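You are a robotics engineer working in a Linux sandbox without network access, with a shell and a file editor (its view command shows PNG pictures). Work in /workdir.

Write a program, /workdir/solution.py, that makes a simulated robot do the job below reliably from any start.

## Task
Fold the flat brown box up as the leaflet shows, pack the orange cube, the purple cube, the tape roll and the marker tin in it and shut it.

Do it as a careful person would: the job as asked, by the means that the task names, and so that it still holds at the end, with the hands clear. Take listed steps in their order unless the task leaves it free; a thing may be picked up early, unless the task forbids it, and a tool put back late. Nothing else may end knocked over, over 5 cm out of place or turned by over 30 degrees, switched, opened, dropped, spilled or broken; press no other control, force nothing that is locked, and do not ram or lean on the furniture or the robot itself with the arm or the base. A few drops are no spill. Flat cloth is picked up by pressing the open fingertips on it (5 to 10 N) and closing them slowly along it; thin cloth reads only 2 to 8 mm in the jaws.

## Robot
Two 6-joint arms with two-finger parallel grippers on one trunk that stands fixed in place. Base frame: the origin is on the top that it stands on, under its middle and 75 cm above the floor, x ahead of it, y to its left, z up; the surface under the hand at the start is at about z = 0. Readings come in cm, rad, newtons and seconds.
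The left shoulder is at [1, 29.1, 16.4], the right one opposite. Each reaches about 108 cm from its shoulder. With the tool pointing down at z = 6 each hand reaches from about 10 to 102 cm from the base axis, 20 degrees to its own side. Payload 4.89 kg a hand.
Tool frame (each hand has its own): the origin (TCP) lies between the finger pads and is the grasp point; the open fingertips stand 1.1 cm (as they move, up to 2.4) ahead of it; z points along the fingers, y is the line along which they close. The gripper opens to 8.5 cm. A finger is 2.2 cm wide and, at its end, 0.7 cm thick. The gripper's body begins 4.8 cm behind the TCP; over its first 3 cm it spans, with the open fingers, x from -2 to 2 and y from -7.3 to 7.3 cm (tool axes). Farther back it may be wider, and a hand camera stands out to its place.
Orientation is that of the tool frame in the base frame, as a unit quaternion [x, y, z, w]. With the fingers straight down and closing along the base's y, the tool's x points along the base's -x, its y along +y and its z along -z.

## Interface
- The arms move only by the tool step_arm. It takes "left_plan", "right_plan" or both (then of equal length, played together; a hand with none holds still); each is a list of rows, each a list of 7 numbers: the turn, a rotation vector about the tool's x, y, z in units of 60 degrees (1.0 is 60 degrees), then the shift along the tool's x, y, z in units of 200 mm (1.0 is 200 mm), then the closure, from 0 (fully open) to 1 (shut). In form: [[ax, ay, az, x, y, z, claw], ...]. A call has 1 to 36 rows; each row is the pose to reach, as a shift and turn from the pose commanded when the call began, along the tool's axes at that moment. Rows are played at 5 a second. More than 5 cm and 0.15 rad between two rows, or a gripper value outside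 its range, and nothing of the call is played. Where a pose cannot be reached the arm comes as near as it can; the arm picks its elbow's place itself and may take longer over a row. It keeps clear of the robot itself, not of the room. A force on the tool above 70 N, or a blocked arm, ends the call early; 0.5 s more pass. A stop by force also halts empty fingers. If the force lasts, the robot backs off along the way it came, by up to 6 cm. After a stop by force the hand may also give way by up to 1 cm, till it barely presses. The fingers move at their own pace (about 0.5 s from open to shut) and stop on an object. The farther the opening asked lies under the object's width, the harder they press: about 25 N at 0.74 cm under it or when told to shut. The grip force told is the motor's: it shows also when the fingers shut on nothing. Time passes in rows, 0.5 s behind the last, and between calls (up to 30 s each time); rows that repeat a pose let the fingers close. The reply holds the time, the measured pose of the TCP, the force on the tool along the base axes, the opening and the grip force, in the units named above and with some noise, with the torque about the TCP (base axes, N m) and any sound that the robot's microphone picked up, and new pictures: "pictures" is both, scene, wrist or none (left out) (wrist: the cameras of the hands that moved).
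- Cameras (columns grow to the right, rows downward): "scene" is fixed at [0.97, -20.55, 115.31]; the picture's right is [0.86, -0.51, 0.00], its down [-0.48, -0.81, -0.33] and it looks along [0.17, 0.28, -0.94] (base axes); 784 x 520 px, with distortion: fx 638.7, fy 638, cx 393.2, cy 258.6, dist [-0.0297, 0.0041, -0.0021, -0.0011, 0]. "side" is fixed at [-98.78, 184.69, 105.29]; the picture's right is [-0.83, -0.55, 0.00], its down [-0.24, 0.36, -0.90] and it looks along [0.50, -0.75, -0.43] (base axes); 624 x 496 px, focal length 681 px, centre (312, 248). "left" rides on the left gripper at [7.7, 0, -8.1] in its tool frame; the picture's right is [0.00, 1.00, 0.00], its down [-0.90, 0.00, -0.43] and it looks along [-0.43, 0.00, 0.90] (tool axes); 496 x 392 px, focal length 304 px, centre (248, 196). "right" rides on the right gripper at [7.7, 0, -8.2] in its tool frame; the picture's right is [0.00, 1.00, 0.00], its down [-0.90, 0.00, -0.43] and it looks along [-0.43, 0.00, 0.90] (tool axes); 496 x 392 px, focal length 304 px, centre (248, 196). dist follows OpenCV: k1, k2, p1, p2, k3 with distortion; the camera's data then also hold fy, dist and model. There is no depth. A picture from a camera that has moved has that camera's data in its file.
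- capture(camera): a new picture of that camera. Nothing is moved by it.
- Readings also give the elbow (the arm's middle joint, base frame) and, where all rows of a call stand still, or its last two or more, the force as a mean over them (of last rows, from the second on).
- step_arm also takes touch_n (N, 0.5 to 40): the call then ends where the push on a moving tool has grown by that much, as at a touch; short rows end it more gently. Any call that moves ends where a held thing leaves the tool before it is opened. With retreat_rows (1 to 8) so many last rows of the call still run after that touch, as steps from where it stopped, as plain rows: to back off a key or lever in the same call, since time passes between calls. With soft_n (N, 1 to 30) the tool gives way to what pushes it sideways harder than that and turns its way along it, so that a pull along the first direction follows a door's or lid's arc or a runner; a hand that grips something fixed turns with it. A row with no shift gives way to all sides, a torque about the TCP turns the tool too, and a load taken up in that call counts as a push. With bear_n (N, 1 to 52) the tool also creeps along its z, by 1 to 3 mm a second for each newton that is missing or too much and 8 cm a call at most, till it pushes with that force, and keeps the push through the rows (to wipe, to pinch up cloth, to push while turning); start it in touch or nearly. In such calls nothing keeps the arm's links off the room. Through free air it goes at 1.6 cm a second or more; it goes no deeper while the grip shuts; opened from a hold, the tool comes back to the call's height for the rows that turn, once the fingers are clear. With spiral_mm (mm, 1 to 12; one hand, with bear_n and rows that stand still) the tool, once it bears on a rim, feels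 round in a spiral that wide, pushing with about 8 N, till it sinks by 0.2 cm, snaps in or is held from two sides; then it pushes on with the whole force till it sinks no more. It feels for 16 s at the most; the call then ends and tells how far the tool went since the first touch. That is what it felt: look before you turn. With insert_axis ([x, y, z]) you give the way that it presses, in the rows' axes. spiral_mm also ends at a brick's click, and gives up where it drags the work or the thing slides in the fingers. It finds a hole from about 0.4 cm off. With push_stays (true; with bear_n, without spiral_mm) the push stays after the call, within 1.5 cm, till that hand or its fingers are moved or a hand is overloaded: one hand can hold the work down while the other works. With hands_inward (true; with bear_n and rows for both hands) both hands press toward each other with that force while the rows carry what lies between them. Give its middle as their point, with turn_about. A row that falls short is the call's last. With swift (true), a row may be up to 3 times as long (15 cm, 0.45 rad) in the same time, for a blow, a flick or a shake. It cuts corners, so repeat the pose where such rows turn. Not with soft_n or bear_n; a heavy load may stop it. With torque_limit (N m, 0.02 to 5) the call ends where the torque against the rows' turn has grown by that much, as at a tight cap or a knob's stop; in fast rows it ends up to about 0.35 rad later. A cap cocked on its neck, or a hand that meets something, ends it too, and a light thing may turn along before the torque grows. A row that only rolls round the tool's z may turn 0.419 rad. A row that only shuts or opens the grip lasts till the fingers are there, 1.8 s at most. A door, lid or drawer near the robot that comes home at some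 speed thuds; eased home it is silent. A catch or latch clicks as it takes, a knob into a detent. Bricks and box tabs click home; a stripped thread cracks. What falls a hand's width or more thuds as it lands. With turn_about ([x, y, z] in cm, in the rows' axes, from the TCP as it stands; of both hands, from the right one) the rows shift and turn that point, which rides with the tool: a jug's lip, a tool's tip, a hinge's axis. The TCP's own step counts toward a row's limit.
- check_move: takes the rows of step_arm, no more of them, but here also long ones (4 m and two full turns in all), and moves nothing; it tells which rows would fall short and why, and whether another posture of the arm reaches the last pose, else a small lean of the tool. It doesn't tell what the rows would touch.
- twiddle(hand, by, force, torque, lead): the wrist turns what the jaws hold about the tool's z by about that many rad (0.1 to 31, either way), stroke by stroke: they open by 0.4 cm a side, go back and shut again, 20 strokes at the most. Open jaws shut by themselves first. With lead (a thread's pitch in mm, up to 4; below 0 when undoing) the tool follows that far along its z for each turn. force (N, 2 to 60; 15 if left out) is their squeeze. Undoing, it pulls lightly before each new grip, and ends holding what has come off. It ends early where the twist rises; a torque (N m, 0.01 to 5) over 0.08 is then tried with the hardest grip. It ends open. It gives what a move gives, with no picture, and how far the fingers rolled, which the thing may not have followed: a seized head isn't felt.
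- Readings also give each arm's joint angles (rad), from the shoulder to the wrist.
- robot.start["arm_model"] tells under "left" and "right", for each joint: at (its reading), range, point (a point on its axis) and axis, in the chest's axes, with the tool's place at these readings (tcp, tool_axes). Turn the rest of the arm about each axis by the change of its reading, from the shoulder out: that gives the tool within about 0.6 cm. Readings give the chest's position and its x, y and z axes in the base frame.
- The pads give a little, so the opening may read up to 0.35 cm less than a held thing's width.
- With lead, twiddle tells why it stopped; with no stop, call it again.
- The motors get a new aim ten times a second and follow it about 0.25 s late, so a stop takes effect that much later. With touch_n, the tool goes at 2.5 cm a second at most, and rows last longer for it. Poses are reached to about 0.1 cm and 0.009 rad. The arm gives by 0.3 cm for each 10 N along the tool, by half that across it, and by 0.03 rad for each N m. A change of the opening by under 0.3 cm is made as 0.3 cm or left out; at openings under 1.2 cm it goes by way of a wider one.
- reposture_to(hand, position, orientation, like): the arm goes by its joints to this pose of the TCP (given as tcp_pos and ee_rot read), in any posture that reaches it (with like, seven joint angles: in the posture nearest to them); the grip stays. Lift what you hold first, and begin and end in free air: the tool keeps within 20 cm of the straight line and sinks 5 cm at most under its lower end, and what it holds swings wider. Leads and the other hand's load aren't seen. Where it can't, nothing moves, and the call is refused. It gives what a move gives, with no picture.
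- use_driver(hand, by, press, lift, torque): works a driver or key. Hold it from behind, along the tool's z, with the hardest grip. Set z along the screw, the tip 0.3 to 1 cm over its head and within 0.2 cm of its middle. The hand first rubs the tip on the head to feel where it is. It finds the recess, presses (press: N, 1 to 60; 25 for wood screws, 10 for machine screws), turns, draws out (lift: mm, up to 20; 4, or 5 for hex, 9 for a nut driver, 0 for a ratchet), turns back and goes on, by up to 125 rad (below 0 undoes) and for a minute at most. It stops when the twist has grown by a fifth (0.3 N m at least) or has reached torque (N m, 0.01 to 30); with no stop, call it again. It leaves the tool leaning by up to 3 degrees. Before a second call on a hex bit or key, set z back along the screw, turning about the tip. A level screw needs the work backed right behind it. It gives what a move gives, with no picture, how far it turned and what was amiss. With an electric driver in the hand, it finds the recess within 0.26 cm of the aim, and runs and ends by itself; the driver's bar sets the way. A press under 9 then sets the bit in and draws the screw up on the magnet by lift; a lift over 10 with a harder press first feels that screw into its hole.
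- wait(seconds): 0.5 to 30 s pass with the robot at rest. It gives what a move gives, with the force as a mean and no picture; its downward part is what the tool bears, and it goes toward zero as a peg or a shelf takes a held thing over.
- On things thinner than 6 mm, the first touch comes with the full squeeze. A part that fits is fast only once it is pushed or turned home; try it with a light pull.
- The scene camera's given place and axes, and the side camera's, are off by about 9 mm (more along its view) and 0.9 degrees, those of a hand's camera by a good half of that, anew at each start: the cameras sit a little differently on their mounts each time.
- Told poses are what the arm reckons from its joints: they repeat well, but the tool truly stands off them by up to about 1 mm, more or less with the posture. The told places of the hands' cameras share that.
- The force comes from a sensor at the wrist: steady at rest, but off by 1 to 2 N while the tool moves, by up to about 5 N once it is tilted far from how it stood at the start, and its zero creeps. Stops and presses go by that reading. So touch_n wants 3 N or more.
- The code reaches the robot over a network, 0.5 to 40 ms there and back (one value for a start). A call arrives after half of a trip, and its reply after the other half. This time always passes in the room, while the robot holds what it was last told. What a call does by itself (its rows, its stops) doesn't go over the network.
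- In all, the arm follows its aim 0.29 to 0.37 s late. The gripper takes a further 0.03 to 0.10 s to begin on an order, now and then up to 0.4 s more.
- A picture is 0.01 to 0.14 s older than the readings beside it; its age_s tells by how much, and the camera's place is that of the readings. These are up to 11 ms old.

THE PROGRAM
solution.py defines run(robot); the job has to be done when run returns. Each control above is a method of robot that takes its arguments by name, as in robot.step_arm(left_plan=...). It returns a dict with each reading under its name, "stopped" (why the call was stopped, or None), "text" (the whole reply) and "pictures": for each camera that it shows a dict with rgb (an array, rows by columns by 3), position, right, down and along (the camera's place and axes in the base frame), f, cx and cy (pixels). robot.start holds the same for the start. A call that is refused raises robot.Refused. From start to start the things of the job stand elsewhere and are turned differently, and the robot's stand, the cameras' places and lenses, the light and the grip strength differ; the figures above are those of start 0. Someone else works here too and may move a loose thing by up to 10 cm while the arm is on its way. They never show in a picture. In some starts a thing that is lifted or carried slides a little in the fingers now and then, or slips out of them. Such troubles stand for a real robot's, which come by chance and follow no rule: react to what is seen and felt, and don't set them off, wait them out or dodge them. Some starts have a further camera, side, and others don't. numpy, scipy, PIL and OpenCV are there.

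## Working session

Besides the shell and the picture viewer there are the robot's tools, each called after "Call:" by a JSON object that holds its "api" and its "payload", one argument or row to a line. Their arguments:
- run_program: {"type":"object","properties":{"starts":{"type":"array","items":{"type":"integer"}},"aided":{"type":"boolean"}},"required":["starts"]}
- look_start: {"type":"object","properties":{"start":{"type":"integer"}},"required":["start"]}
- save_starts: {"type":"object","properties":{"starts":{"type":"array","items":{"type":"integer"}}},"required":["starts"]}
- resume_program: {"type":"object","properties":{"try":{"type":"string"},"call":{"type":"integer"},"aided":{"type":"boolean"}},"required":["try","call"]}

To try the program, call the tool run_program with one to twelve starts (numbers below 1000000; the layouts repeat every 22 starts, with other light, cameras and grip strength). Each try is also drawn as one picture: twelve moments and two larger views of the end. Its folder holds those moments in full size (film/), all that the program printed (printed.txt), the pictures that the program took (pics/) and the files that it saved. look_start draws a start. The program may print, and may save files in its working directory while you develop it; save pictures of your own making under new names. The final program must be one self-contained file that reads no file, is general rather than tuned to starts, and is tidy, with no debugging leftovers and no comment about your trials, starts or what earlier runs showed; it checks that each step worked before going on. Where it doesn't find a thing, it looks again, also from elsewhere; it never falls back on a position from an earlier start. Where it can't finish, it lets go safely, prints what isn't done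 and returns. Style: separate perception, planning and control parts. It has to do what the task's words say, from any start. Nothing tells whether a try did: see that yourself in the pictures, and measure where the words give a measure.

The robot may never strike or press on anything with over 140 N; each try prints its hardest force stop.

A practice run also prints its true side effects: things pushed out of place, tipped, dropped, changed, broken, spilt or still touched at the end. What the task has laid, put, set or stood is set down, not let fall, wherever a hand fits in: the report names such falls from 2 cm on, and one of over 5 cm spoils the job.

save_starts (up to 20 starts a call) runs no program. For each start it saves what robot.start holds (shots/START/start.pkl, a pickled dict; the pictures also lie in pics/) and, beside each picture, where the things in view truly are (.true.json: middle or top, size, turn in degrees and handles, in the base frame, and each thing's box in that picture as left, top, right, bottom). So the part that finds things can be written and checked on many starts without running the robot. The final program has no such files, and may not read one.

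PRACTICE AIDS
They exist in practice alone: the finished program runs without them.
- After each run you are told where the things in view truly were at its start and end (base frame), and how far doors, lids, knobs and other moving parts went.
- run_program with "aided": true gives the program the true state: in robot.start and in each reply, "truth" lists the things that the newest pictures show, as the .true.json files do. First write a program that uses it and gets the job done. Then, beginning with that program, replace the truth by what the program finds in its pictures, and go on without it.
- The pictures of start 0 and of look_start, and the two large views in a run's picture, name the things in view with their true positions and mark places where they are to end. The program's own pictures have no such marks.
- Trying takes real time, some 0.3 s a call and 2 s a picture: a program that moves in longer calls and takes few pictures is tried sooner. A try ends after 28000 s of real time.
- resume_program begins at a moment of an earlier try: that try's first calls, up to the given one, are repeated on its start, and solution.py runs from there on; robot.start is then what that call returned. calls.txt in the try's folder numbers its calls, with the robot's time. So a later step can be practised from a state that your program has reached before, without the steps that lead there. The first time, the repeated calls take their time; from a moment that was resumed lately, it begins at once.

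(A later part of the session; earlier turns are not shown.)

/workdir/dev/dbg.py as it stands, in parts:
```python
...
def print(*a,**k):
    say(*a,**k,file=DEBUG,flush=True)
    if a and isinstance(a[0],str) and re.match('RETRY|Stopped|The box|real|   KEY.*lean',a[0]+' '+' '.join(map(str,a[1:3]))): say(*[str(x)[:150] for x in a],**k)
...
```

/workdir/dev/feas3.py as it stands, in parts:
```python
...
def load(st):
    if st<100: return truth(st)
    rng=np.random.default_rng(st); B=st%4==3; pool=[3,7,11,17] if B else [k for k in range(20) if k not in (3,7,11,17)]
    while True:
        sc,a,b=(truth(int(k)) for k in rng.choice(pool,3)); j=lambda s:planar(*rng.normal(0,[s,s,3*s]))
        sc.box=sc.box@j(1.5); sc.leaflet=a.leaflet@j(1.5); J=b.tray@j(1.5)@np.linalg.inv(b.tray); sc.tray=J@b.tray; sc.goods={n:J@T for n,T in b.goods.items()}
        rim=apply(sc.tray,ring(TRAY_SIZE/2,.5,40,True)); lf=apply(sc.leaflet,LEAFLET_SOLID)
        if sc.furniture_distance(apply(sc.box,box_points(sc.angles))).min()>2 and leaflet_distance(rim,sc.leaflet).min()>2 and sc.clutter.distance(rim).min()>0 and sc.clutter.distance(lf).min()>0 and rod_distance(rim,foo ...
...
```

```bash
cd /workdir && cat dev/dbg.py dev/mk.sh dev/ed.py dev/st.py dev/feas3.py dev/feas4.py dev/cl.py
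```

```text
# ---- development harness ----
import pickle,time
np.set_printoptions(precision=2,suppress=True,linewidth=200)
say=print; DEBUG=open('debug.txt','w')
def print(*a,**k):
    say(*a,**k,file=DEBUG,flush=True)
    if a and isinstance(a[0],str) and re.match('RETRY|Stopped|The box|real|   KEY.*lean',a[0]+' '+' '.join(map(str,a[1:3]))): say(*[str(x)[:150] for x in a],**k)
NAMES={'front wall':'front','wall top':'rim','inner wall':'inner','back wall':'back','lid flap':'flap','right lid wing':'right wing','left lid wing':'left wing'}
def short(n): return n.replace('right ','R').replace('left ','L').replace('front ear','FE').replace('back ear','BE')
class Spy:
    def __init__(s,robot): s.r=robot; s.start=robot.start; s.Refused=robot.Refused; s.last=None; s.n=0; s.keys=set(robot.start)
    def __getattr__(s,name):
        def call(**k):
            r=getattr(s.r,name)(**k); s.n+=1; s.last=r
            if 'left_tcp_pos' in r: CALLS.append((s.n,name,{a:b for a,b in k.items() if 'plan' not in a},{a:b for a,b in r.items() if a not in('pictures','text','truth','arm_model')}))
            for key in r:
                if key not in s.keys and not re.search('taken|stops so far|mean force|still pressing|joints allow|truth|stopped|picture',key): print('   KEY',s.n,key,r[key])
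            for line in r['text'].split('\n'):
                if re.search('click|thud|sound|heard|crack',line): print('   SOUND',s.n,line[:200])
            return r
        return call
LOG=[]; LAST={}; CALLS=[]
def report(eyes,tag):
    seen={}; sc=eyes.scene
    for t in eyes.robot.last.get('truth') or []:
        n=t['name']
        if n=='flat brown box' and sc.box is not None:
            d=np.linalg.inv(planar(*t['centre'][:2],t['yaw']))@sc.box; seen['err']=(round(float(d[0,3]),1),round(float(d[1,3]),1),round(float(yaw_of(d))),t['tilt'])
        elif n.startswith('flat brown') and 'now' in t: seen[short(NAMES.get(n[15:],n[15:]))]=t['now']
    ch={k:v for k,v in seen.items() if type(v)==tuple or abs(v-LAST.get(k,0))>1.5}; LAST.update(ch)
    if ch: print('      T',tag,' '.join(f'{k}={v}' for k,v in sorted(ch.items())))
def spied(name):
    f=getattr(Eyes,name)
    def g(s,*a,**k):
        out=f(s,*a,**k); sc=s.scene
        if name=='look':
            p=dict(s.robot.last['pictures'][a[0]]); p['rgb']=cv2.imencode('.jpg',p['rgb'],[cv2.IMWRITE_JPEG_QUALITY,97,cv2.IMWRITE_JPEG_SAMPLING_FACTOR,cv2.IMWRITE_JPEG_SAMPLING_FACTOR_444])[1]
            import sys; LOG.append(dict(tag=sys._getframe(1).f_code.co_name,call=s.robot.n,hand=a[0],pic=p,truth=s.robot.last.get('truth'),box=sc.box,angles=dict(sc.angles),leaflet=sc.leaflet,tray=sc.tray,goods=dict(sc.goods),packed=dict(sc.packed),mounts=dict(s.mounts),neutral=dict(s.neutral),clutter=sc.clutter.distances<0,carrying=dict(s.arms.carrying),reply={k:v for k,v in s.arms.reply.items() if k not in('pictures','text','truth','arm_model')},claw=dict(s.arms.claw)))
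        else:
            if name!='confirm_box' or not out: print('     =',name,out,'call',s.robot.n,'log',len(LOG)-1,sc.box is not None and (sc.box[:2,3].round(1).tolist(),round(yaw_of(sc.box))))
            report(s,name)
        return out
    setattr(Eyes,name,g)
for _n in ('look','find_box','confirm_box','find_furniture'): spied(_n)
def check(s,sc,tag='',h=None):
    box=sc.box; print('  ',tag,apply(np.linalg.inv(box),s.arms.tip(h)).round(1),'F',(box[:3,:3].T@s.arms.force(h)).round(1),'w',s.arms.width(h),'call',s.robot.n)
    if 'truth' in s.robot.start and tag in CHECKS: s.look(h); report(s,tag)
CHECKS=('ratchet','ridden','back up','held','wing','shut','on','push')
Eyes.check=check
_run=run
def run(robot):
    t0=time.time()
    try: _run(Spy(robot))
    finally: pickle.dump(LOG,open('log.pkl','wb')); pickle.dump(CALLS,open('calls.pkl','wb')); print('real',time.time()-t0)
#!/bin/bash
cd /workdir; cat src/*.py > dev/pp.py; cat src/*.py dev/dbg.py ${1:+dev/$1.py} > solution.py; python3 -m py_compile solution.py
def edit(p,pairs):
    p='/workdir/'+p; s=open(p).read()
    for a,b in pairs:
        assert s.count(a)==1,(a,s.count(a))
        s=s.replace(a,b)
    open(p,'w').write(s)
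def between(p,a,b,new):
    p='/workdir/'+p; s=open(p).read(); assert s.count(a)==1,(a,s.count(a)); i=s.index(a); j=s.index(b,i+1) if b else len(s)
    open(p,'w').write(s[:i]+new+s[j:])
import sys; sys.path.insert(0,'/workdir/dev')
from pp import *
import pickle,time
np.set_printoptions(precision=2,suppress=True,linewidth=200)
def entry(run,i):
    L=pickle.load(open(f'/workdir/runs/{run}/log.pkl','rb')); e=L[i]
    return Scene(e['box'],dict(e['angles']),e['leaflet'],e['tray'],Clutter(e['clutter'],9.0),e['goods'],e['packed']),e
def joints(e,h): return np.delete(e['reply'][h+'_joint angles'],2)
def parts(sc,hand,poses,claw,tall):
    q=joints_for(hand,poses); balls=balls_of(hand,q,claw)
    far, fore = GRIPPER | (PARTS == "wrist"), PARTS == "fore"
    d=dict(joint=np.minimum(q - JOINT_LOW, JOINT_HIGH - q).min(-1) / 0.015,
      self=ball_gaps(balls[..., far, :], RADII[far], balls[..., HEAVY, :], GUARD[HEAVY] + 0.8),
      fore=ball_gaps(balls[..., GRIPPER, :], RADII[GRIPPER], balls[..., fore, :], RADII[fore] + 0.5),
      foot=ball_gaps(balls[..., 6:, :], GUARD[6:], FEET[other(hand)], GUARD[:3]),
      post=(rod_distance(balls[..., 6:, :], POST) - RADII[6:]).min(-1) - 0.5,
      furn=(sc.furniture_distance(balls[..., 3:, :]) - RADII[3:]).min(-1),
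      tall=(blocks_distance(balls[..., ~GRIPPER, :], tall) - BULK[~GRIPPER]).min(-1))
    return {k:(round(float(v.min()),1),int(v.argmin())) for k,v in d.items() if v.min()<2.5},balls
import sys; sys.path.insert(0,'/workdir/dev')
from pp import *
import json,glob,time,io,contextlib
np.set_printoptions(precision=2,suppress=True,linewidth=200)
def short(n): return n.replace('right ','R').replace('left ','L').replace('front ear','FE').replace('back ear','BE')
def truth(st):
    sc=Scene()
    for f in sorted(glob.glob(f'/workdir/shots/{st}/pics/*.true.json')):
        t=json.load(open(f))
        for t in (t if isinstance(t,list) else t['things']):
            n=t['name']
            if n=='flat brown box': sc.box=planar(*t['centre'][:2],t['yaw'])
            elif n=='flat box leaflet': sc.leaflet=planar(*t['centre'][:2],t['yaw']+90)@pose([-LEAFLET_DEPTH/2,0,0])
            elif n in GOODS: sc.goods[n]=shifted(planar(*t['centre'][:2],t['yaw']),.4*Z)
            elif n=='goods tray': sc.tray=planar(*t['centre'][:2],t['yaw'])
    if st==8: sc.goods['tape roll']=shifted(planar(4.4,-26.4,16),.4*Z)
    if sc.tray is None: sc.tray=planar(*np.mean([T[:2,3] for T in sc.goods.values()],0),yaw_of(sc.goods['tape roll']))
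    B=sc.box[1,3]<0; dx=5*(sc.box[1,3]>0 and st not in (8,15)); dy=45*(not B)
    blocks=((planar(48.1+dx,10.1+dy,0),np.array([5.5,5.5,8])),(planar(28.3+dx,43.3+dy,-4),np.array([13,10,3.])),(planar(43.6+dx,-83.6+dy,142),np.array([5.5,8,9.])),(planar(77+dx,-39.8+dy,0),np.array([16,20,9.])))
    sc.clutter=Clutter(blocks_distance(GROUND,blocks)<0,9.0)
    return sc
def load(st):
    if st<100: return truth(st)
    rng=np.random.default_rng(st); B=st%4==3; pool=[3,7,11,17] if B else [k for k in range(20) if k not in (3,7,11,17)]
    while True:
        sc,a,b=(truth(int(k)) for k in rng.choice(pool,3)); j=lambda s:planar(*rng.normal(0,[s,s,3*s]))
        sc.box=sc.box@j(1.5); sc.leaflet=a.leaflet@j(1.5); J=b.tray@j(1.5)@np.linalg.inv(b.tray); sc.tray=J@b.tray; sc.goods={n:J@T for n,T in b.goods.items()}
        rim=apply(sc.tray,ring(TRAY_SIZE/2,.5,40,True)); lf=apply(sc.leaflet,LEAFLET_SOLID)
        if sc.furniture_distance(apply(sc.box,box_points(sc.angles))).min()>2 and leaflet_distance(rim,sc.leaflet).min()>2 and sc.clutter.distance(rim).min()>0 and sc.clutter.distance(lf).min()>0 and rod_distance(rim,footprints(8)).min()>-1 and sc.box[0,3]>7 and lf[:,0].min()>27: return sc
class FakeArms:
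    reply={'time_s':0}
class Dry(Bench):
    moves=0
    def note(s,tag): s.moves+=1; s.out.append(f'{tag}({s.scene.box[0,3]:.0f},{s.scene.box[1,3]:.0f},{yaw_of(s.scene.box):.0f})')
    def slide(s,way):
        hand,keys,count,claw=plan_slide(s.scene,way)
        if hand is None: raise Failed('no slide')
        s.scene.box=way[count-1]; s.note('>' if count==len(way) else '>part')
    def tow(s,way,*a): s.scene.box=way[-1]; s.note('tow')
    def inspect(s,*a): pass
def dry(st,LATE=None):
    sc=load(st); A=sc.angles; D=Dry(FakeArms,sc,None); D.out=[]; t0=time.time()
    def go(f,*a):
        with contextlib.redirect_stdout(io.StringIO()): p=D.make_room(f,*a)
        D.out.append(f'{short(p.stroke.name)[:6]}:{p.hand[0]}{p.room:.1f}'+('!!' if p.room<.8 else '')); return p
    try:
        if LATE: A.update(dict.fromkeys(SIDES+EARS,84),front=90,inner=90,rim=90,flap=62); sc.box=planar(*LATE)
        while (t:=[n for n in ('right side','left side') if A[n]<70]): A[go(lambda:[flap_stroke(n,A) for n in t]).stroke.name]=84
        while (t:=[n for n in PANELS if 'ear' in n and A[n]<70]): A[go(lambda:[ear_stroke(n,A) for n in t]).stroke.name]=84
        if not LATE:
          go(lambda:[flap_stroke('inner',A)]); A.update(front=47,inner=23)
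          go(lambda:[roll_stroke('roll',A)]); A.update(front=90,inner=90,rim=90)
          go(lambda:[flap_stroke('flap',A)]); A['flap']=62
        sc.slack_wing=choose_slack_wing(sc); D.out.append('SLACK-'+short(sc.slack_wing))
        for _ in range(3):
            if not (t:=[n for n in WINGS if A[n]<70]): break
            p=go(lambda:[lid_stroke(n,A) for n in t]); D.out[-1]='LID-'+D.out[-1]; A.update(HELD); H=(p.hand,p.work[-1])
            try:
                while (t:=[n for n in WINGS if A[n]<70]): n=go(lambda:[wing_stroke(n,A,*H) for n in t],H).stroke.name; A[n]=77 if n==sc.slack_wing else 88
            except Failed: D.out.append('REGRIP')
            A.update(LET_GO)
        while sc.goods:
            n=next(n for n in GOODS if n in sc.goods); p=go(lambda:[pack_stroke(sc,n)]); del sc.goods[n]; sc.packed[n]=pose([*apply(p.work[1],[0,0,1.5])[:2],CARD])
        go(lambda:[shut_stroke('shut',A)])
    except Failed as e: D.out.append('FAILED '+str(e))
    print(st,D.moves,f'{time.time()-t0:.0f}s',' '.join(D.out),flush=True)
if __name__=='__main__':
    for st in map(int,sys.argv[1:]): dry(st)
import sys; sys.path.insert(0,'/workdir/dev')
from feas3 import *
def start_place(sc):
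    best=None
    t=Table(sc)
    rooms=t.room_all_over(t.points)
    i=np.unravel_index(np.argmax(np.minimum(rooms,3)-0.02*np.abs(t.XS-18)[:,None,None]-0.02*np.abs(t.YS-np.clip(sc.box[1,3],-10,18))[None,:,None]-0.003*np.abs(t.YAWS-40)),rooms.shape)
    return t.place(i)
def one(st):
    sc=load(st); A=sc.angles
    A.update(dict.fromkeys(SIDES+EARS,84),front=90,inner=90,rim=90,**LET_GO); A.update(dict.fromkeys(WINGS,88)); sc.goods={}
    sc.box=start_place(sc); t=Table(sc); t.explore(); out=[]
    for w in WINGS:
        A.update(dict.fromkeys(WINGS,88)); A[w]=77; t0=time.time()
        s=shut_stroke('shut',A); sco,node,p=t.best_place(s)
        out.append(f"{short(w)}: "+('none' if p is None else f"{p.hand[0]} room {p.room:.1f} score {p.score:.1f} tot {sco:.1f} at {t.XS[node[0]]:.0f},{t.YS[node[1]]:.0f},{t.YAWS[node[2]]:.0f}")+f" {time.time()-t0:.0f}s")
    print(st,f'from {sc.box[0,3]:.0f},{sc.box[1,3]:.0f},{yaw_of(sc.box):.0f}',' | '.join(out),flush=True)
if __name__=='__main__':
    for st in map(int,sys.argv[1:]): one(st)
import pickle,sys,numpy as np
np.set_printoptions(precision=1,suppress=True,linewidth=220)
C=pickle.load(open(f'/workdir/runs/{sys.argv[1]}/calls.pkl','rb')); a,b=map(int,sys.argv[2:4])
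for n,name,k,r in C:
    if a<=n<=b:
        print(n,name[:4],round(r['time_s'],1),{x[:5]:(np.round(y,1) if not isinstance(y,(bool,str)) else y) for x,y in k.items() if x not in('insert_axis','push_stays')},*[f"| {h[0]} p{np.array(r[h+'_tcp_pos'])} F{np.array(r[h+'_contact_force'])} w{r[h+'_grip_width']} g{r[h+'_gripper_force']}" for h in('left','right')],(r['stopped'] or '')[:60],r.get('heard',''))
```

```bash
cd /workdir && ls runs | tail -14; grep -h -A1 "STOP" runs/{095,096,097,098,099,100,101,102,103,104,105,106}_*/debug.txt 2>/dev/null | cut -c1-260 | head -60; ls runs/106*/
```

```text
104_start8
105_start8
106_start0
106_start1
106_start11
106_start15
106_start2
106_start21
106_start3
106_start4
106_start5
106_start7
106_start8
106_start9
STOP stopped in row 4 (left hand): the held thing left the tool; the commanded pose is now the measured one [ 0.59  0.25  2.01  2.28  1.2  -1.55] [-0.1  -0.24  2.56  2.17  1.16 -1.95]
   push [8.2 5.9 7.6] F [-0.4 -1.5  0.9] w 4.56 call 498
--
STOP out of reach [ 1.52 -0.35  2.48  2.13  1.56 -0.84] [1.27 0.07 1.48 1.66 1.49 0.03]
   KEY 167 right hand out of reach, approached as far as the arm can row 1 (row 1: the arm would meet the other arm; short by 1.4 cm and 0.105 rad)
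STOP out of reach [ 1.52 -0.35  2.48  2.13  1.56 -0.84] [1.27 0.07 1.48 1.66 1.49 0.03]
   KEY 168 left hand out of reach, approached as far as the arm can row 1 (row 1: the arm would meet the other arm; short by 3.1 cm and 0.052 rad)
STOP out of reach [ 1.52 -0.35  2.48  2.13  1.56 -0.84] [1.27 0.07 1.48 1.66 1.49 0.03]
   KEY 169 left hand out of reach, approached as far as the arm can row 1 (row 1: the arm would meet the other arm; short by 3.1 cm and 0.052 rad)
STOP out of reach [ 1.52 -0.35  2.48  2.13  1.56 -0.84] [1.27 0.07 1.48 1.66 1.49 0.03]
   KEY 170 right hand out of reach, approached as far as the arm can row 1 (row 1: the arm would meet the other arm; short by 1.4 cm and 0.105 rad)
STOP out of reach [ 1.52 -0.35  2.48  2.13  1.56 -0.84] [1.27 0.07 1.48 1.66 1.49 0.03]
   KEY 171 left hand out of reach, approached as far as the arm can row 1 (row 1: the arm would meet the other arm; short by 3.1 cm and 0.052 rad)
STOP out of reach [ 1.52 -0.35  2.48  2.13  1.56 -0.84] [1.27 0.07 1.48 1.66 1.49 0.03]
   KEY 173 left hand out of reach, approached as far as the arm can row 11 (row 11: the arm would meet the robot's body; short by 1.5 cm and 0.035 rad)
STOP out of reach [ 1.72 -0.5   1.47  2.63  1.64 -1.43] [1.27 0.07 1.48 1.66 1.49 0.03]
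   KEY 174 left hand out of reach, approached as far as the arm can row 1 (row 1: the arm would meet the robot's body; short by 3.3 cm and 0.105 rad)
STOP out of reach [ 1.72 -0.5   1.47  2.63  1.64 -1.43] [1.27 0.07 1.48 1.66 1.49 0.03]
   KEY 175 left hand out of reach, approached as far as the arm can row 1 (row 1: the arm would meet the robot's body; short by 3.1 cm and 0.087 rad)
STOP out of reach [ 1.72 -0.5   1.47  2.63  1.64 -1.43] [1.27 0.07 1.48 1.66 1.49 0.03]
   KEY 176 left hand out of reach, approached as far as the arm can row 1 (row 1: the arm would meet the robot's body; short by 3.3 cm and 0.07 rad)
STOP out of reach [ 1.72 -0.5   1.47  2.63  1.64 -1.43] [1.27 0.07 1.48 1.66 1.49 0.03]
   KEY 177 left hand out of reach, approached as far as the arm can row 1 (row 1: the arm would meet the robot's body; short by 3.1 cm and 0.07 rad)
STOP out of reach [ 1.72 -0.5   1.47  2.63  1.64 -1.43] [1.27 0.07 1.48 1.66 1.49 0.03]
RETRY the left arm has no free way to step aside
--
STOP stopped in row 8 (left hand): the held thing left the tool; the commanded pose is now the measured one [ 0.5  -0.16  2.57  2.38  1.4  -1.69] [1.2  0.34 2.12 2.52 1.37 2.61]
   pinch [ 5.  -9.4  2.5] F [ 1.8 -3.5 12.3] w 2.08 call 223
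--
STOP stopped in row 5 (left hand): the held thing left the tool; the commanded pose is now the measured one [ 1.66 -0.31  2.21  1.55  1.63 -0.17] [ 1.08  0.42  2.    2.32  1.16 -1.81]
   grip 0.88 14.7
--
STOP stopped in row 4 (left hand): the force on the tool passed its limit at 70 N (the readings are from after the stop); the commanded pose is now the measured one [ 0.93 -0.18  2.68  2.51  1.57  0.23] [0.89 0.12 2.12 2.23 1.57 0.02]
RETRY the right hand's move ended early (stopped in row 4 (left hand): the force on the tool passed its limit at 70 N (the readings are from after the stop); the commanded pose is now the measured one)
--
STOP out of reach [ 1.97 -0.35  2.2   1.62  1.82  0.19] [ 1.83 -0.05  2.34  2.97  1.99  2.62]
RETRY the right hand did not reach its pose
--
STOP out of reach [ 1.97 -0.39  1.86  1.26  1.81  0.18] [ 1.83 -0.06  2.34  2.95  1.99  2.62]
   view left 0.81 0
--
STOP out of reach [ 1.96 -0.46  1.73  1.14  1.86  0.41] [ 1.77 -0.03  2.28  2.83  1.93  2.42]
   confirm 0.99 0.97 34.5 0.23 0.1
--
STOP out of reach [ 1.03 -0.02  1.76  1.74  1.31 -1.58] [-1.22 -0.52  2.28  1.61  1.74  1.18]
   KEY 41 right hand out of reach, approached as far as the arm can row 1 (row 1: the arm would meet the other arm; short by 1.1 cm and 0.105 rad)
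STOP out of reach [ 1.03 -0.02  1.76  1.74  1.31 -1.58] [-1.22 -0.51  2.28  1.61  1.75  1.18]
   KEY 42 right hand out of reach, approached as far as the arm can row 1 (row 1: the arm would meet the other arm; short by 2.3 cm and 0.105 rad)
STOP out of reach [ 1.03 -0.02  1.76  1.74  1.31 -1.58] [-1.22 -0.51  2.28  1.61  1.75  1.18]
   view right 0.59 1
--
STOP stopped in row 4 (left hand): the held thing left the tool; the commanded pose is now the measured one [ 0.72 -0.04  2.04  1.74  1.34  0.7 ] [ 0.76 -0.24  2.72  2.48  1.57 -0.82]
   grip 0.87 23.9
--
STOP stopped in row 2 (left hand): the held thing left the tool; the commanded pose is now the measured one [ 0.72 -0.12  2.48  2.19  1.46  0.56] [ 0.8  -0.3   1.75  1.45  1.57  1.62]
   view left 0.82 0
--
STOP stopped in row 2 (right hand): the force on the tool passed its limit at 70 N (the readings are from after the stop); the commanded pose is now the measured one [ 0.55 -0.09  2.54  2.43  1.4  -1.72] [1.07 0.11 2.21 2.33 1.57 2.55]
RETRY the left hand's move ended early (stopped in row 2 (right hand): the force on the tool passed its limit at 70 N (the readings are from after the stop); the commanded pose is now the measured one)
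--
runs/106_start0/:
calls.pkl
calls.txt
debug.txt
film
film.png
log.pkl
pics
printed.txt
solution.py

runs/106_start1/:
calls.pkl
calls.txt
debug.txt
film
film.png
log.pkl
pics
printed.txt
solution.py

runs/106_start11/:
calls.pkl
calls.txt
debug.txt
film
film.png
log.pkl
pics
printed.txt
solution.py

runs/106_start15/:
calls.pkl
calls.txt
debug.txt
film
film.png
log.pkl
pics
printed.txt
solution.py

runs/106_start2/:
calls.pkl
calls.txt
debug.txt
film
film.png
log.pkl
pics
printed.txt
solution.py

runs/106_start21/:
calls.pkl
calls.txt
debug.txt
film
film.png
log.pkl
pics
printed.txt
solution.py

runs/106_start3/:
calls.pkl
calls.txt
debug.txt
film
film.png
log.pkl
pics
printed.txt
solution.py

runs/106_start4/:
calls.pkl
calls.txt
debug.txt
film
film.png
log.pkl
pics
printed.txt
solution.py

runs/106_start5/:
calls.pkl
calls.txt
debug.txt
film
film.png
log.pkl
pics
printed.txt
solution.py

runs/106_start7/:
calls.pkl
calls.txt
debug.txt
film
film.png
log.pkl
pics
printed.txt
solution.py

runs/106_start8/:
calls.pkl
calls.txt
debug.txt
film
film.png
log.pkl
pics
printed.txt
solution.py

runs/106_start9/:
calls.pkl
calls.txt
debug.txt
film
film.png
log.pkl
pics
printed.txt
solution.py
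```

```bash
cd /workdir && grep -n "STOP" runs/106_*/debug.txt | cut -c1-200; for r in 106_start5 106_start8 106_start11; do python3 - <<E
import pickle
C=pickle.load(open('/workdir/runs/$r/calls.pkl','rb'))
for n,name,k,r in C:
    if r['stopped'] and '70 N' in r['stopped']: print('$r',n); break
import os
os.system(f'python3 dev/cl.py $r {n-5} {n+2} | cut -c1-260')
E
done
```

```text
runs/106_start0/debug.txt:103:STOP out of reach [ 1.52 -0.35  2.48  2.13  1.56 -0.84] [1.27 0.07 1.48 1.66 1.49 0.03]
runs/106_start0/debug.txt:105:STOP out of reach [ 1.52 -0.35  2.48  2.13  1.56 -0.84] [1.27 0.07 1.48 1.66 1.49 0.03]
runs/106_start0/debug.txt:107:STOP out of reach [ 1.52 -0.35  2.48  2.13  1.56 -0.84] [1.27 0.07 1.48 1.66 1.49 0.03]
runs/106_start0/debug.txt:109:STOP out of reach [ 1.52 -0.35  2.48  2.13  1.56 -0.84] [1.27 0.07 1.48 1.66 1.49 0.03]
runs/106_start0/debug.txt:111:STOP out of reach [ 1.52 -0.35  2.48  2.13  1.56 -0.84] [1.27 0.07 1.48 1.66 1.49 0.03]
runs/106_start0/debug.txt:113:STOP out of reach [ 1.52 -0.35  2.48  2.13  1.56 -0.84] [1.27 0.07 1.48 1.66 1.49 0.03]
runs/106_start0/debug.txt:115:STOP out of reach [ 1.72 -0.5   1.47  2.63  1.64 -1.43] [1.27 0.07 1.48 1.66 1.49 0.03]
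runs/106_start0/debug.txt:117:STOP out of reach [ 1.72 -0.5   1.47  2.63  1.64 -1.43] [1.27 0.07 1.48 1.66 1.49 0.03]
runs/106_start0/debug.txt:119:STOP out of reach [ 1.72 -0.5   1.47  2.63  1.64 -1.43] [1.27 0.07 1.48 1.66 1.49 0.03]
runs/106_start0/debug.txt:121:STOP out of reach [ 1.72 -0.5   1.47  2.63  1.64 -1.43] [1.27 0.07 1.48 1.66 1.49 0.03]
runs/106_start0/debug.txt:123:STOP out of reach [ 1.72 -0.5   1.47  2.63  1.64 -1.43] [1.27 0.07 1.48 1.66 1.49 0.03]
runs/106_start1/debug.txt:134:STOP stopped in row 8 (left hand): the held thing left the tool; the commanded pose is now the measured one [ 0.5  -0.16  2.57  2.38  1.4  -1.69] [1.2  0.34 2.12 2.52 1.3
runs/106_start1/debug.txt:179:STOP stopped in row 5 (left hand): the held thing left the tool; the commanded pose is now the measured one [ 1.66 -0.31  2.21  1.55  1.63 -0.17] [ 1.08  0.42  2.    2.32
runs/106_start11/debug.txt:129:STOP stopped in row 4 (left hand): the force on the tool passed its limit at 70 N (the readings are from after the stop); the commanded pose is now the measured one [ 0.
runs/106_start15/debug.txt:205:STOP out of reach [ 1.97 -0.35  2.2   1.62  1.82  0.19] [ 1.83 -0.05  2.34  2.97  1.99  2.62]
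runs/106_start15/debug.txt:208:STOP out of reach [ 1.97 -0.39  1.86  1.26  1.81  0.18] [ 1.83 -0.06  2.34  2.95  1.99  2.62]
runs/106_start15/debug.txt:215:STOP out of reach [ 1.96 -0.46  1.73  1.14  1.86  0.41] [ 1.77 -0.03  2.28  2.83  1.93  2.42]
runs/106_start3/debug.txt:16:STOP out of reach [ 1.03 -0.02  1.76  1.74  1.31 -1.58] [-1.22 -0.52  2.28  1.61  1.74  1.18]
runs/106_start3/debug.txt:18:STOP out of reach [ 1.03 -0.02  1.76  1.74  1.31 -1.58] [-1.22 -0.51  2.28  1.61  1.75  1.18]
runs/106_start3/debug.txt:20:STOP out of reach [ 1.03 -0.02  1.76  1.74  1.31 -1.58] [-1.22 -0.51  2.28  1.61  1.75  1.18]
runs/106_start3/debug.txt:202:STOP stopped in row 4 (left hand): the held thing left the tool; the commanded pose is now the measured one [ 0.72 -0.04  2.04  1.74  1.34  0.7 ] [ 0.76 -0.24  2.72  2.48
runs/106_start4/debug.txt:300:STOP stopped in row 2 (left hand): the held thing left the tool; the commanded pose is now the measured one [ 0.72 -0.12  2.48  2.19  1.46  0.56] [ 0.8  -0.3   1.75  1.45
runs/106_start5/debug.txt:174:STOP stopped in row 2 (right hand): the force on the tool passed its limit at 70 N (the readings are from after the stop); the commanded pose is now the measured one [ 0.
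runs/106_start5/debug.txt:187:STOP stopped in row 24 (left hand): the held thing left the tool; the commanded pose is now the measured one [ 1.49 -0.38  1.84  1.2   1.75 -0.58] [ 1.07 -0.1   1.96  1.8
runs/106_start7/debug.txt:204:STOP stopped in row 5 (left hand): the held thing left the tool; the commanded pose is now the measured one [ 0.83 -0.21  2.19  1.98  1.57  0.31] [ 1.09 -0.1   2.71  2.75
runs/106_start8/debug.txt:114:STOP stopped in row 4 (left hand): the force on the tool passed its limit at 70 N (the readings are from after the stop); the commanded pose is now the measured one [ 0.6
runs/106_start8/debug.txt:179:STOP stopped in row 5 (left hand): the held thing left the tool; the commanded pose is now the measured one [ 0.6  -0.03  2.01  1.75  1.3  -2.31] [ 0.36 -0.1   2.58  2.35
runs/106_start8/debug.txt:238:STOP stopped in row 17 (right hand): the held thing left the tool; the commanded pose is now the measured one [ 0.56 -0.01  1.94  1.95  1.21 -1.92] [0.32 0.04 2.13 2.21 1
runs/106_start9/debug.txt:157:STOP stopped in row 2 (left hand): the held thing left the tool; the commanded pose is now the measured one [ 0.41 -0.31  2.69  2.38  1.57 -1.25] [ 1.25  0.35  2.04  2.39
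runs/106_start9/debug.txt:241:STOP stopped in row 35 (right hand): the arm was blocked (hand on something outside); the commanded pose is now the measured one [ 0.93 -0.93  1.95  1.27  1.67  0.39] [-0
285 step 684.7 {} | l p[22.7 11.1  4.3] F[ 0.2 -0.3  0.4] w0.92 g37.6 | r p[15.2  2.5 14.9] F[-0.1  0.2 -0.1] w0.0 g29.7  
286 step 686.4 {} | l p[22.7 11.1  4.3] F[ 0.  -0.7  0.4] w0.92 g37.7 | r p[15.2  2.5  8.7] F[ 0.  -0.2  0.2] w0.0 g29.9  
287 step 689.0 {'touch': np.float64(4.0)} | l p[22.7 11.1  4.3] F[ 0.4 -0.1  0.2] w0.92 g37.6 | r p[15.2  2.5  8. ] F[0.3 0.2 0.8] w0.0 g27.8 stopped in row 10 (right hand): the force on the tool change 
288 step 691.7 {'bear_': np.float64(46.0)} | l p[22.7 11.1  4.3] F[ 0.5  1.2 -0.2] w0.92 g37.5 | r p[15.2  2.6  7.8] F[ -5.2 -10.4  45.6] w0.0 g27.4  
289 step 693.2 {'bear_': np.float64(46.0)} | l p[22.8 11.1  4.3] F[ 0.9  1.6 -0.3] w0.92 g38.4 | r p[15.2  2.6  7.8] F[-2.7 -5.3 46.5] w0.0 g27.7  
290 step 694.0 {} | l p[22.7 11.1  4.3] F[-1.6  0.   1.7] w1.32 g1.3 | r p[15.3  2.5  7.8] F[ 0.9 -1.   3.8] w0.0 g27.5 stopped in row 2 (right hand): the force on the tool passed  
291 step 695.7 {} | l p[22.8 11.1  4.3] F[-0.4 -0.5  1.7] w1.36 g2.5 | r p[15.2  2.6 16.3] F[ 0.3 -0.1 -0.1] w0.0 g29.5  
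292 step 697.2 {} | l p[22.7 11.1 11.3] F[ 0.  -0.6 -0.4] w1.44 g3.0 | r p[15.2  2.6 16.3] F[ 0.2  0.  -0.2] w0.0 g29.9  
106_start5 290
186 step 457.2 {'bear_': np.float64(25.0)} | l p[22.1 13.3  2.6] F[-1.6 -1.1 24.5] w0.0 g16.0 | r p[ 28.9 -11.8  11.5] F[ 0.  -0.3 -1. ] w0.0 g20.0  
187 step 459.2 {} | l p[22.1 13.3  2.6] F[-1.6 -1.1 24.3] w0.0 g15.8 | r p[28.1 -8.8  4. ] F[ 0.  -0.2  0. ] w6.4 g0.0  
188 step 461.7 {} | l p[22.1 13.3  2.6] F[-1.1 -1.7 23.9] w0.0 g15.8 | r p[27.9 -8.2  4.7] F[-0.6  1.1 -1. ] w0.27 g21.1  
189 step 465.2 {} | l p[22.2 13.3  2.7] F[-1.4 -0.8 25.7] w0.0 g15.7 | r p[26.5 -2.8 10.4] F[ 1.7 -3.3 -4.8] w0.27 g21.3  
190 wait 467.7 {'secon': np.float64(2.0)} | l p[22.2 13.3  2.7] F[-1.4 -0.4 26.1] w0.0 g16.0 | r p[26.5 -2.8 10.4] F[ 1.4 -3.  -5.1] w0.27 g21.2  
191 step 468.9 {} | l p[22.1 13.3  2.7] F[-1.2 -0.3  2.5] w0.0 g15.9 | r p[26.7 -3.6 10.2] F[ 0.  -0.7 -0.7] w7.64 g0.3 stopped in row 4 (left hand): the force on the tool passed i 
192 step 470.4 {} | l p[22.1 13.3 10.5] F[-0.7 -0.6 -0.2] w0.0 g21.3 | r p[26.7 -3.6 10.2] F[ 0.  -0.5 -0.5] w7.64 g0.3  
193 step 471.9 {} | l p[22.1 13.3 17.5] F[-0.5 -1.   0. ] w0.0 g20.5 | r p[26.7 -3.6 10.2] F[-0.1 -0.4 -0.8] w7.64 g0.3  
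106_start8 191
206 step 498.6 {'bear_': np.float64(25.0)} | l p[10.8 13.   2.6] F[-2.  -3.4 24.3] w0.0 g18.5 | r p[30.6 -3.5 11.5] F[ 0.  -0.2 -0.4] w0.0 g22.7  
207 step 500.4 {} | l p[10.8 13.   2.6] F[-2.1 -3.7 24.1] w0.0 g18.0 | r p[28.4 -1.6  4. ] F[0.  0.7 0.1] w6.39 g0.0  
208 step 502.8 {} | l p[10.8 13.1  2.6] F[-1.5 -3.2 24.2] w0.0 g17.7 | r p[27.9 -1.2  4.7] F[ 0.1 -0.4  0. ] w0.28 g22.6  
209 step 506.2 {} | l p[10.8 13.1  2.7] F[-2.4 -2.2 26.3] w0.0 g18.3 | r p[23.5  2.5 10.3] F[ 3.6 -1.3 -4. ] w0.28 g23.2  
210 wait 508.8 {'secon': np.float64(2.0)} | l p[10.8 13.1  2.7] F[-2.4 -1.9 26.2] w0.0 g17.8 | r p[23.5  2.5 10.3] F[ 3.8 -1.1 -4.1] w0.28 g23.0  
211 step 509.9 {} | l p[10.8 13.1  2.7] F[-1.8  3.1 10.7] w0.0 g19.1 | r p[24.1  1.8 10.1] F[ 1.  -0.1  0.2] w7.72 g0.0 stopped in row 4 (left hand): the force on the tool passed i 
212 step 511.3 {} | l p[10.8 13.1 10.5] F[0.2 0.1 0.2] w0.0 g22.2 | r p[24.2  1.9 10.1] F[0.4 0.  0.1] w7.72 g0.2  
213 step 512.8 {} | l p[10.8 13.1 17.5] F[-0.2  0.   0. ] w0.0 g22.6 | r p[24.2  1.9 10.1] F[0.5 0.  0.1] w7.72 g0.0  
106_start11 211
```

```bash
cd /workdir && for r in 5 8 11; do cat runs/106_start$r/printed.txt | cut -c1-300; grep -n -i "70 N\|force" runs/106_start$r/calls.txt | grep "70 N" | cut -c1-300; done; head -5 runs/106_start5/calls.txt | cut -c1-300; python3 - <<E
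import pickle
for s,N in ((5,290),(8,191),(11,211)):
  C=pickle.load(open(f'/workdir/runs/106_start{s}/calls.pkl','rb'))
  for n,name,k,r in C:
    if n==N: print({a:b for a,b in r.items() if not a.startswith(('left_','right_','chest'))})
E
sed -n 92,135p runs/106_start0/debug.txt | cut -c1-200
```

```text
RETRY the left hand's move ended early (stopped in row 2 (right hand): the force on the tool passed its limit at 70 N (the readings are from after the stop)
   KEY 294 the left upper arm leant on something, up to 16 N 
Stopped, because the box is not seen as it should be. Not done: fold the box's walls; fold its lid; pack the goods; shut the box
real 1140.3574540615082
RETRY the right hand's move ended early (stopped in row 4 (left hand): the force on the tool passed its limit at 70 N (the readings are from after the stop)
RETRY there is no place with room for the right wing
   KEY 342 the left forearm leant on something, up to 5 N 
   KEY 343 the left forearm leant on something, up to 17 N 
   KEY 344 the left forearm leant on something, up to 16 N 
   KEY 345 the left forearm leant on something, up to 12 N 
   KEY 346 the left forearm leant on something, up to 4 N 
   KEY 354 the left forearm leant on something, up to 5 N 
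RETRY the right hand's move ended early (stopped in row 17 (right hand): the held thing left the tool; the commanded pose is now the measured one)
RETRY the left hand has no free way to its work
RETRY the lid is caught
RETRY the lid is caught
RETRY the lid is caught
Stopped, because shut: the lid is caught. Not done: shut the box
real 2261.7175209522247
RETRY the right hand's move ended early (stopped in row 4 (left hand): the force on the tool passed its limit at 70 N (the readings are from after the stop)
The box is folded, packed and shut.
real 1662.4941968917847
1 1.3 s step_arm
2 2.8 s step_arm
3 8.3 s step_arm
4 10.1 s step_arm
5 10.1 s capture
{'stopped': 'stopped in row 2 (right hand): the force on the tool passed its limit at 70 N (the readings are from after the stop); the commanded pose is now the measured one', 'time_s': 694.0, "left joints allow a turn about the tool's z of": [1.222, -4.712], 'head pan, tilt': [-0.002, 1.22], 'stops so far': '1, the hardest at 70 N', 'stopped in row 2 (right hand)': 'the force on the tool passed its limit at 70 N (the readings are from after the stop); the commanded pose is now the measured one'}
{'stopped': 'stopped in row 4 (left hand): the force on the tool passed its limit at 70 N (the readings are from after the stop); the commanded pose is now the measured one', 'time_s': 468.9, "right joints allow a turn about the tool's z of": [5.585, -0.349], 'stops so far': '1, the hardest at 70 N', 'stopped in row 4 (left hand)': 'the force on the tool passed its limit at 70 N (the readings are from after the stop); the commanded pose is now the measured one'}
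{'stopped': 'stopped in row 4 (left hand): the force on the tool passed its limit at 70 N (the readings are from after the stop); the commanded pose is now the measured one', 'time_s': 509.9, "right joints allow a turn about the tool's z of": [2.967, -2.967], 'stops so far': '1, the hardest at 70 N', 'stopped in row 4 (left hand)': 'the force on the tool passed its limit at 70 N (the readings are from after the stop); the commanded pose is now the measured one'}
     = find_box True call 153 log 34 ([24.0, 13.0], 10)
      T find_box RBE=81.9 Rside=81.0 err=(-0.0, 0.1, 0, 0)
  move to [12. 12.] 45.0 for left back ear 3.0
   confirm 1.0 0.99 33.0 0.06 0.0
      T confirm_box err=(-0.1, 0.1, 0, 0)
   view right 0.67 0
   fit 0.99 0.98 123.0 {}
     = find_box True call 163 log 36 ([12.0, 12.1], 45)
      T find_box Rside=84.7 err=(0.0, 0.1, 0, 0)
plan left back ear left 3.0 3.0 off 0 z [ 0.  0. -1.] t 413
   KEY 166 right hand out of reach, approached as far as the arm can row 3 (row 3: the arm would meet the other arm; short by 1.2 cm and 0.105 rad)
STOP out of reach [ 1.52 -0.35  2.48  2.13  1.56 -0.84] [1.27 0.07 1.48 1.66 1.49 0.03]
   KEY 167 right hand out of reach, approached as far as the arm can row 1 (row 1: the arm would meet the other arm; short by 1.4 cm and 0.105 rad)
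STOP out of reach [ 1.52 -0.35  2.48  2.13  1.56 -0.84] [1.27 0.07 1.48 1.66 1.49 0.03]
   KEY 168 left hand out of reach, approached as far as the arm can row 1 (row 1: the arm would meet the other arm; short by 3.1 cm and 0.052 rad)
STOP out of reach [ 1.52 -0.35  2.48  2.13  1.56 -0.84] [1.27 0.07 1.48 1.66 1.49 0.03]
   KEY 169 left hand out of reach, approached as far as the arm can row 1 (row 1: the arm would meet the other arm; short by 3.1 cm and 0.052 rad)
STOP out of reach [ 1.52 -0.35  2.48  2.13  1.56 -0.84] [1.27 0.07 1.48 1.66 1.49 0.03]
   KEY 170 right hand out of reach, approached as far as the arm can row 1 (row 1: the arm would meet the other arm; short by 1.4 cm and 0.105 rad)
STOP out of reach [ 1.52 -0.35  2.48  2.13  1.56 -0.84] [1.27 0.07 1.48 1.66 1.49 0.03]
   KEY 171 left hand out of reach, approached as far as the arm can row 1 (row 1: the arm would meet the other arm; short by 3.1 cm and 0.052 rad)
STOP out of reach [ 1.52 -0.35  2.48  2.13  1.56 -0.84] [1.27 0.07 1.48 1.66 1.49 0.03]
   KEY 173 left hand out of reach, approached as far as the arm can row 11 (row 11: the arm would meet the robot's body; short by 1.5 cm and 0.035 rad)
STOP out of reach [ 1.72 -0.5   1.47  2.63  1.64 -1.43] [1.27 0.07 1.48 1.66 1.49 0.03]
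   KEY 174 left hand out of reach, approached as far as the arm can row 1 (row 1: the arm would meet the robot's body; short by 3.3 cm and 0.105 rad)
STOP out of reach [ 1.72 -0.5   1.47  2.63  1.64 -1.43] [1.27 0.07 1.48 1.66 1.49 0.03]
   KEY 175 left hand out of reach, approached as far as the arm can row 1 (row 1: the arm would meet the robot's body; short by 3.1 cm and 0.087 rad)
STOP out of reach [ 1.72 -0.5   1.47  2.63  1.64 -1.43] [1.27 0.07 1.48 1.66 1.49 0.03]
   KEY 176 left hand out of reach, approached as far as the arm can row 1 (row 1: the arm would meet the robot's body; short by 3.3 cm and 0.07 rad)
STOP out of reach [ 1.72 -0.5   1.47  2.63  1.64 -1.43] [1.27 0.07 1.48 1.66 1.49 0.03]
   KEY 177 left hand out of reach, approached as far as the arm can row 1 (row 1: the arm would meet the robot's body; short by 3.1 cm and 0.07 rad)
STOP out of reach [ 1.72 -0.5   1.47  2.63  1.64 -1.43] [1.27 0.07 1.48 1.66 1.49 0.03]
RETRY the left arm has no free way to step aside
   view right 0.76 0
   fit 1.0 0.99 151.5 {'left back ear': -13}
     = find_box True call 179 log 37 ([11.9, 12.1], 45)
      T find_box err=(0.0, 0.1, 0, 0)
plan left back ear left 3.0 3.0 off 0 z [ 0.  0. -1.] t 465
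   confirm 1.0 0.99 68.0 0.06 0.1
      T confirm_box err=(-0.0, 0.1, 0, 0)
   press [ -4.6 -10.4  39.6] [-5.  -4.1 40.4] [ 0.   -0.01  0.  ]
   pin [-0.  -5.   0.3] [ 0.  0. -1.] [-5.  -4.1 40.4]
   peak [-6.   6.8  2.1] F [ 0.6 -0.1 -0.3] w 0.0 call 190
   view left 0.59 0
```

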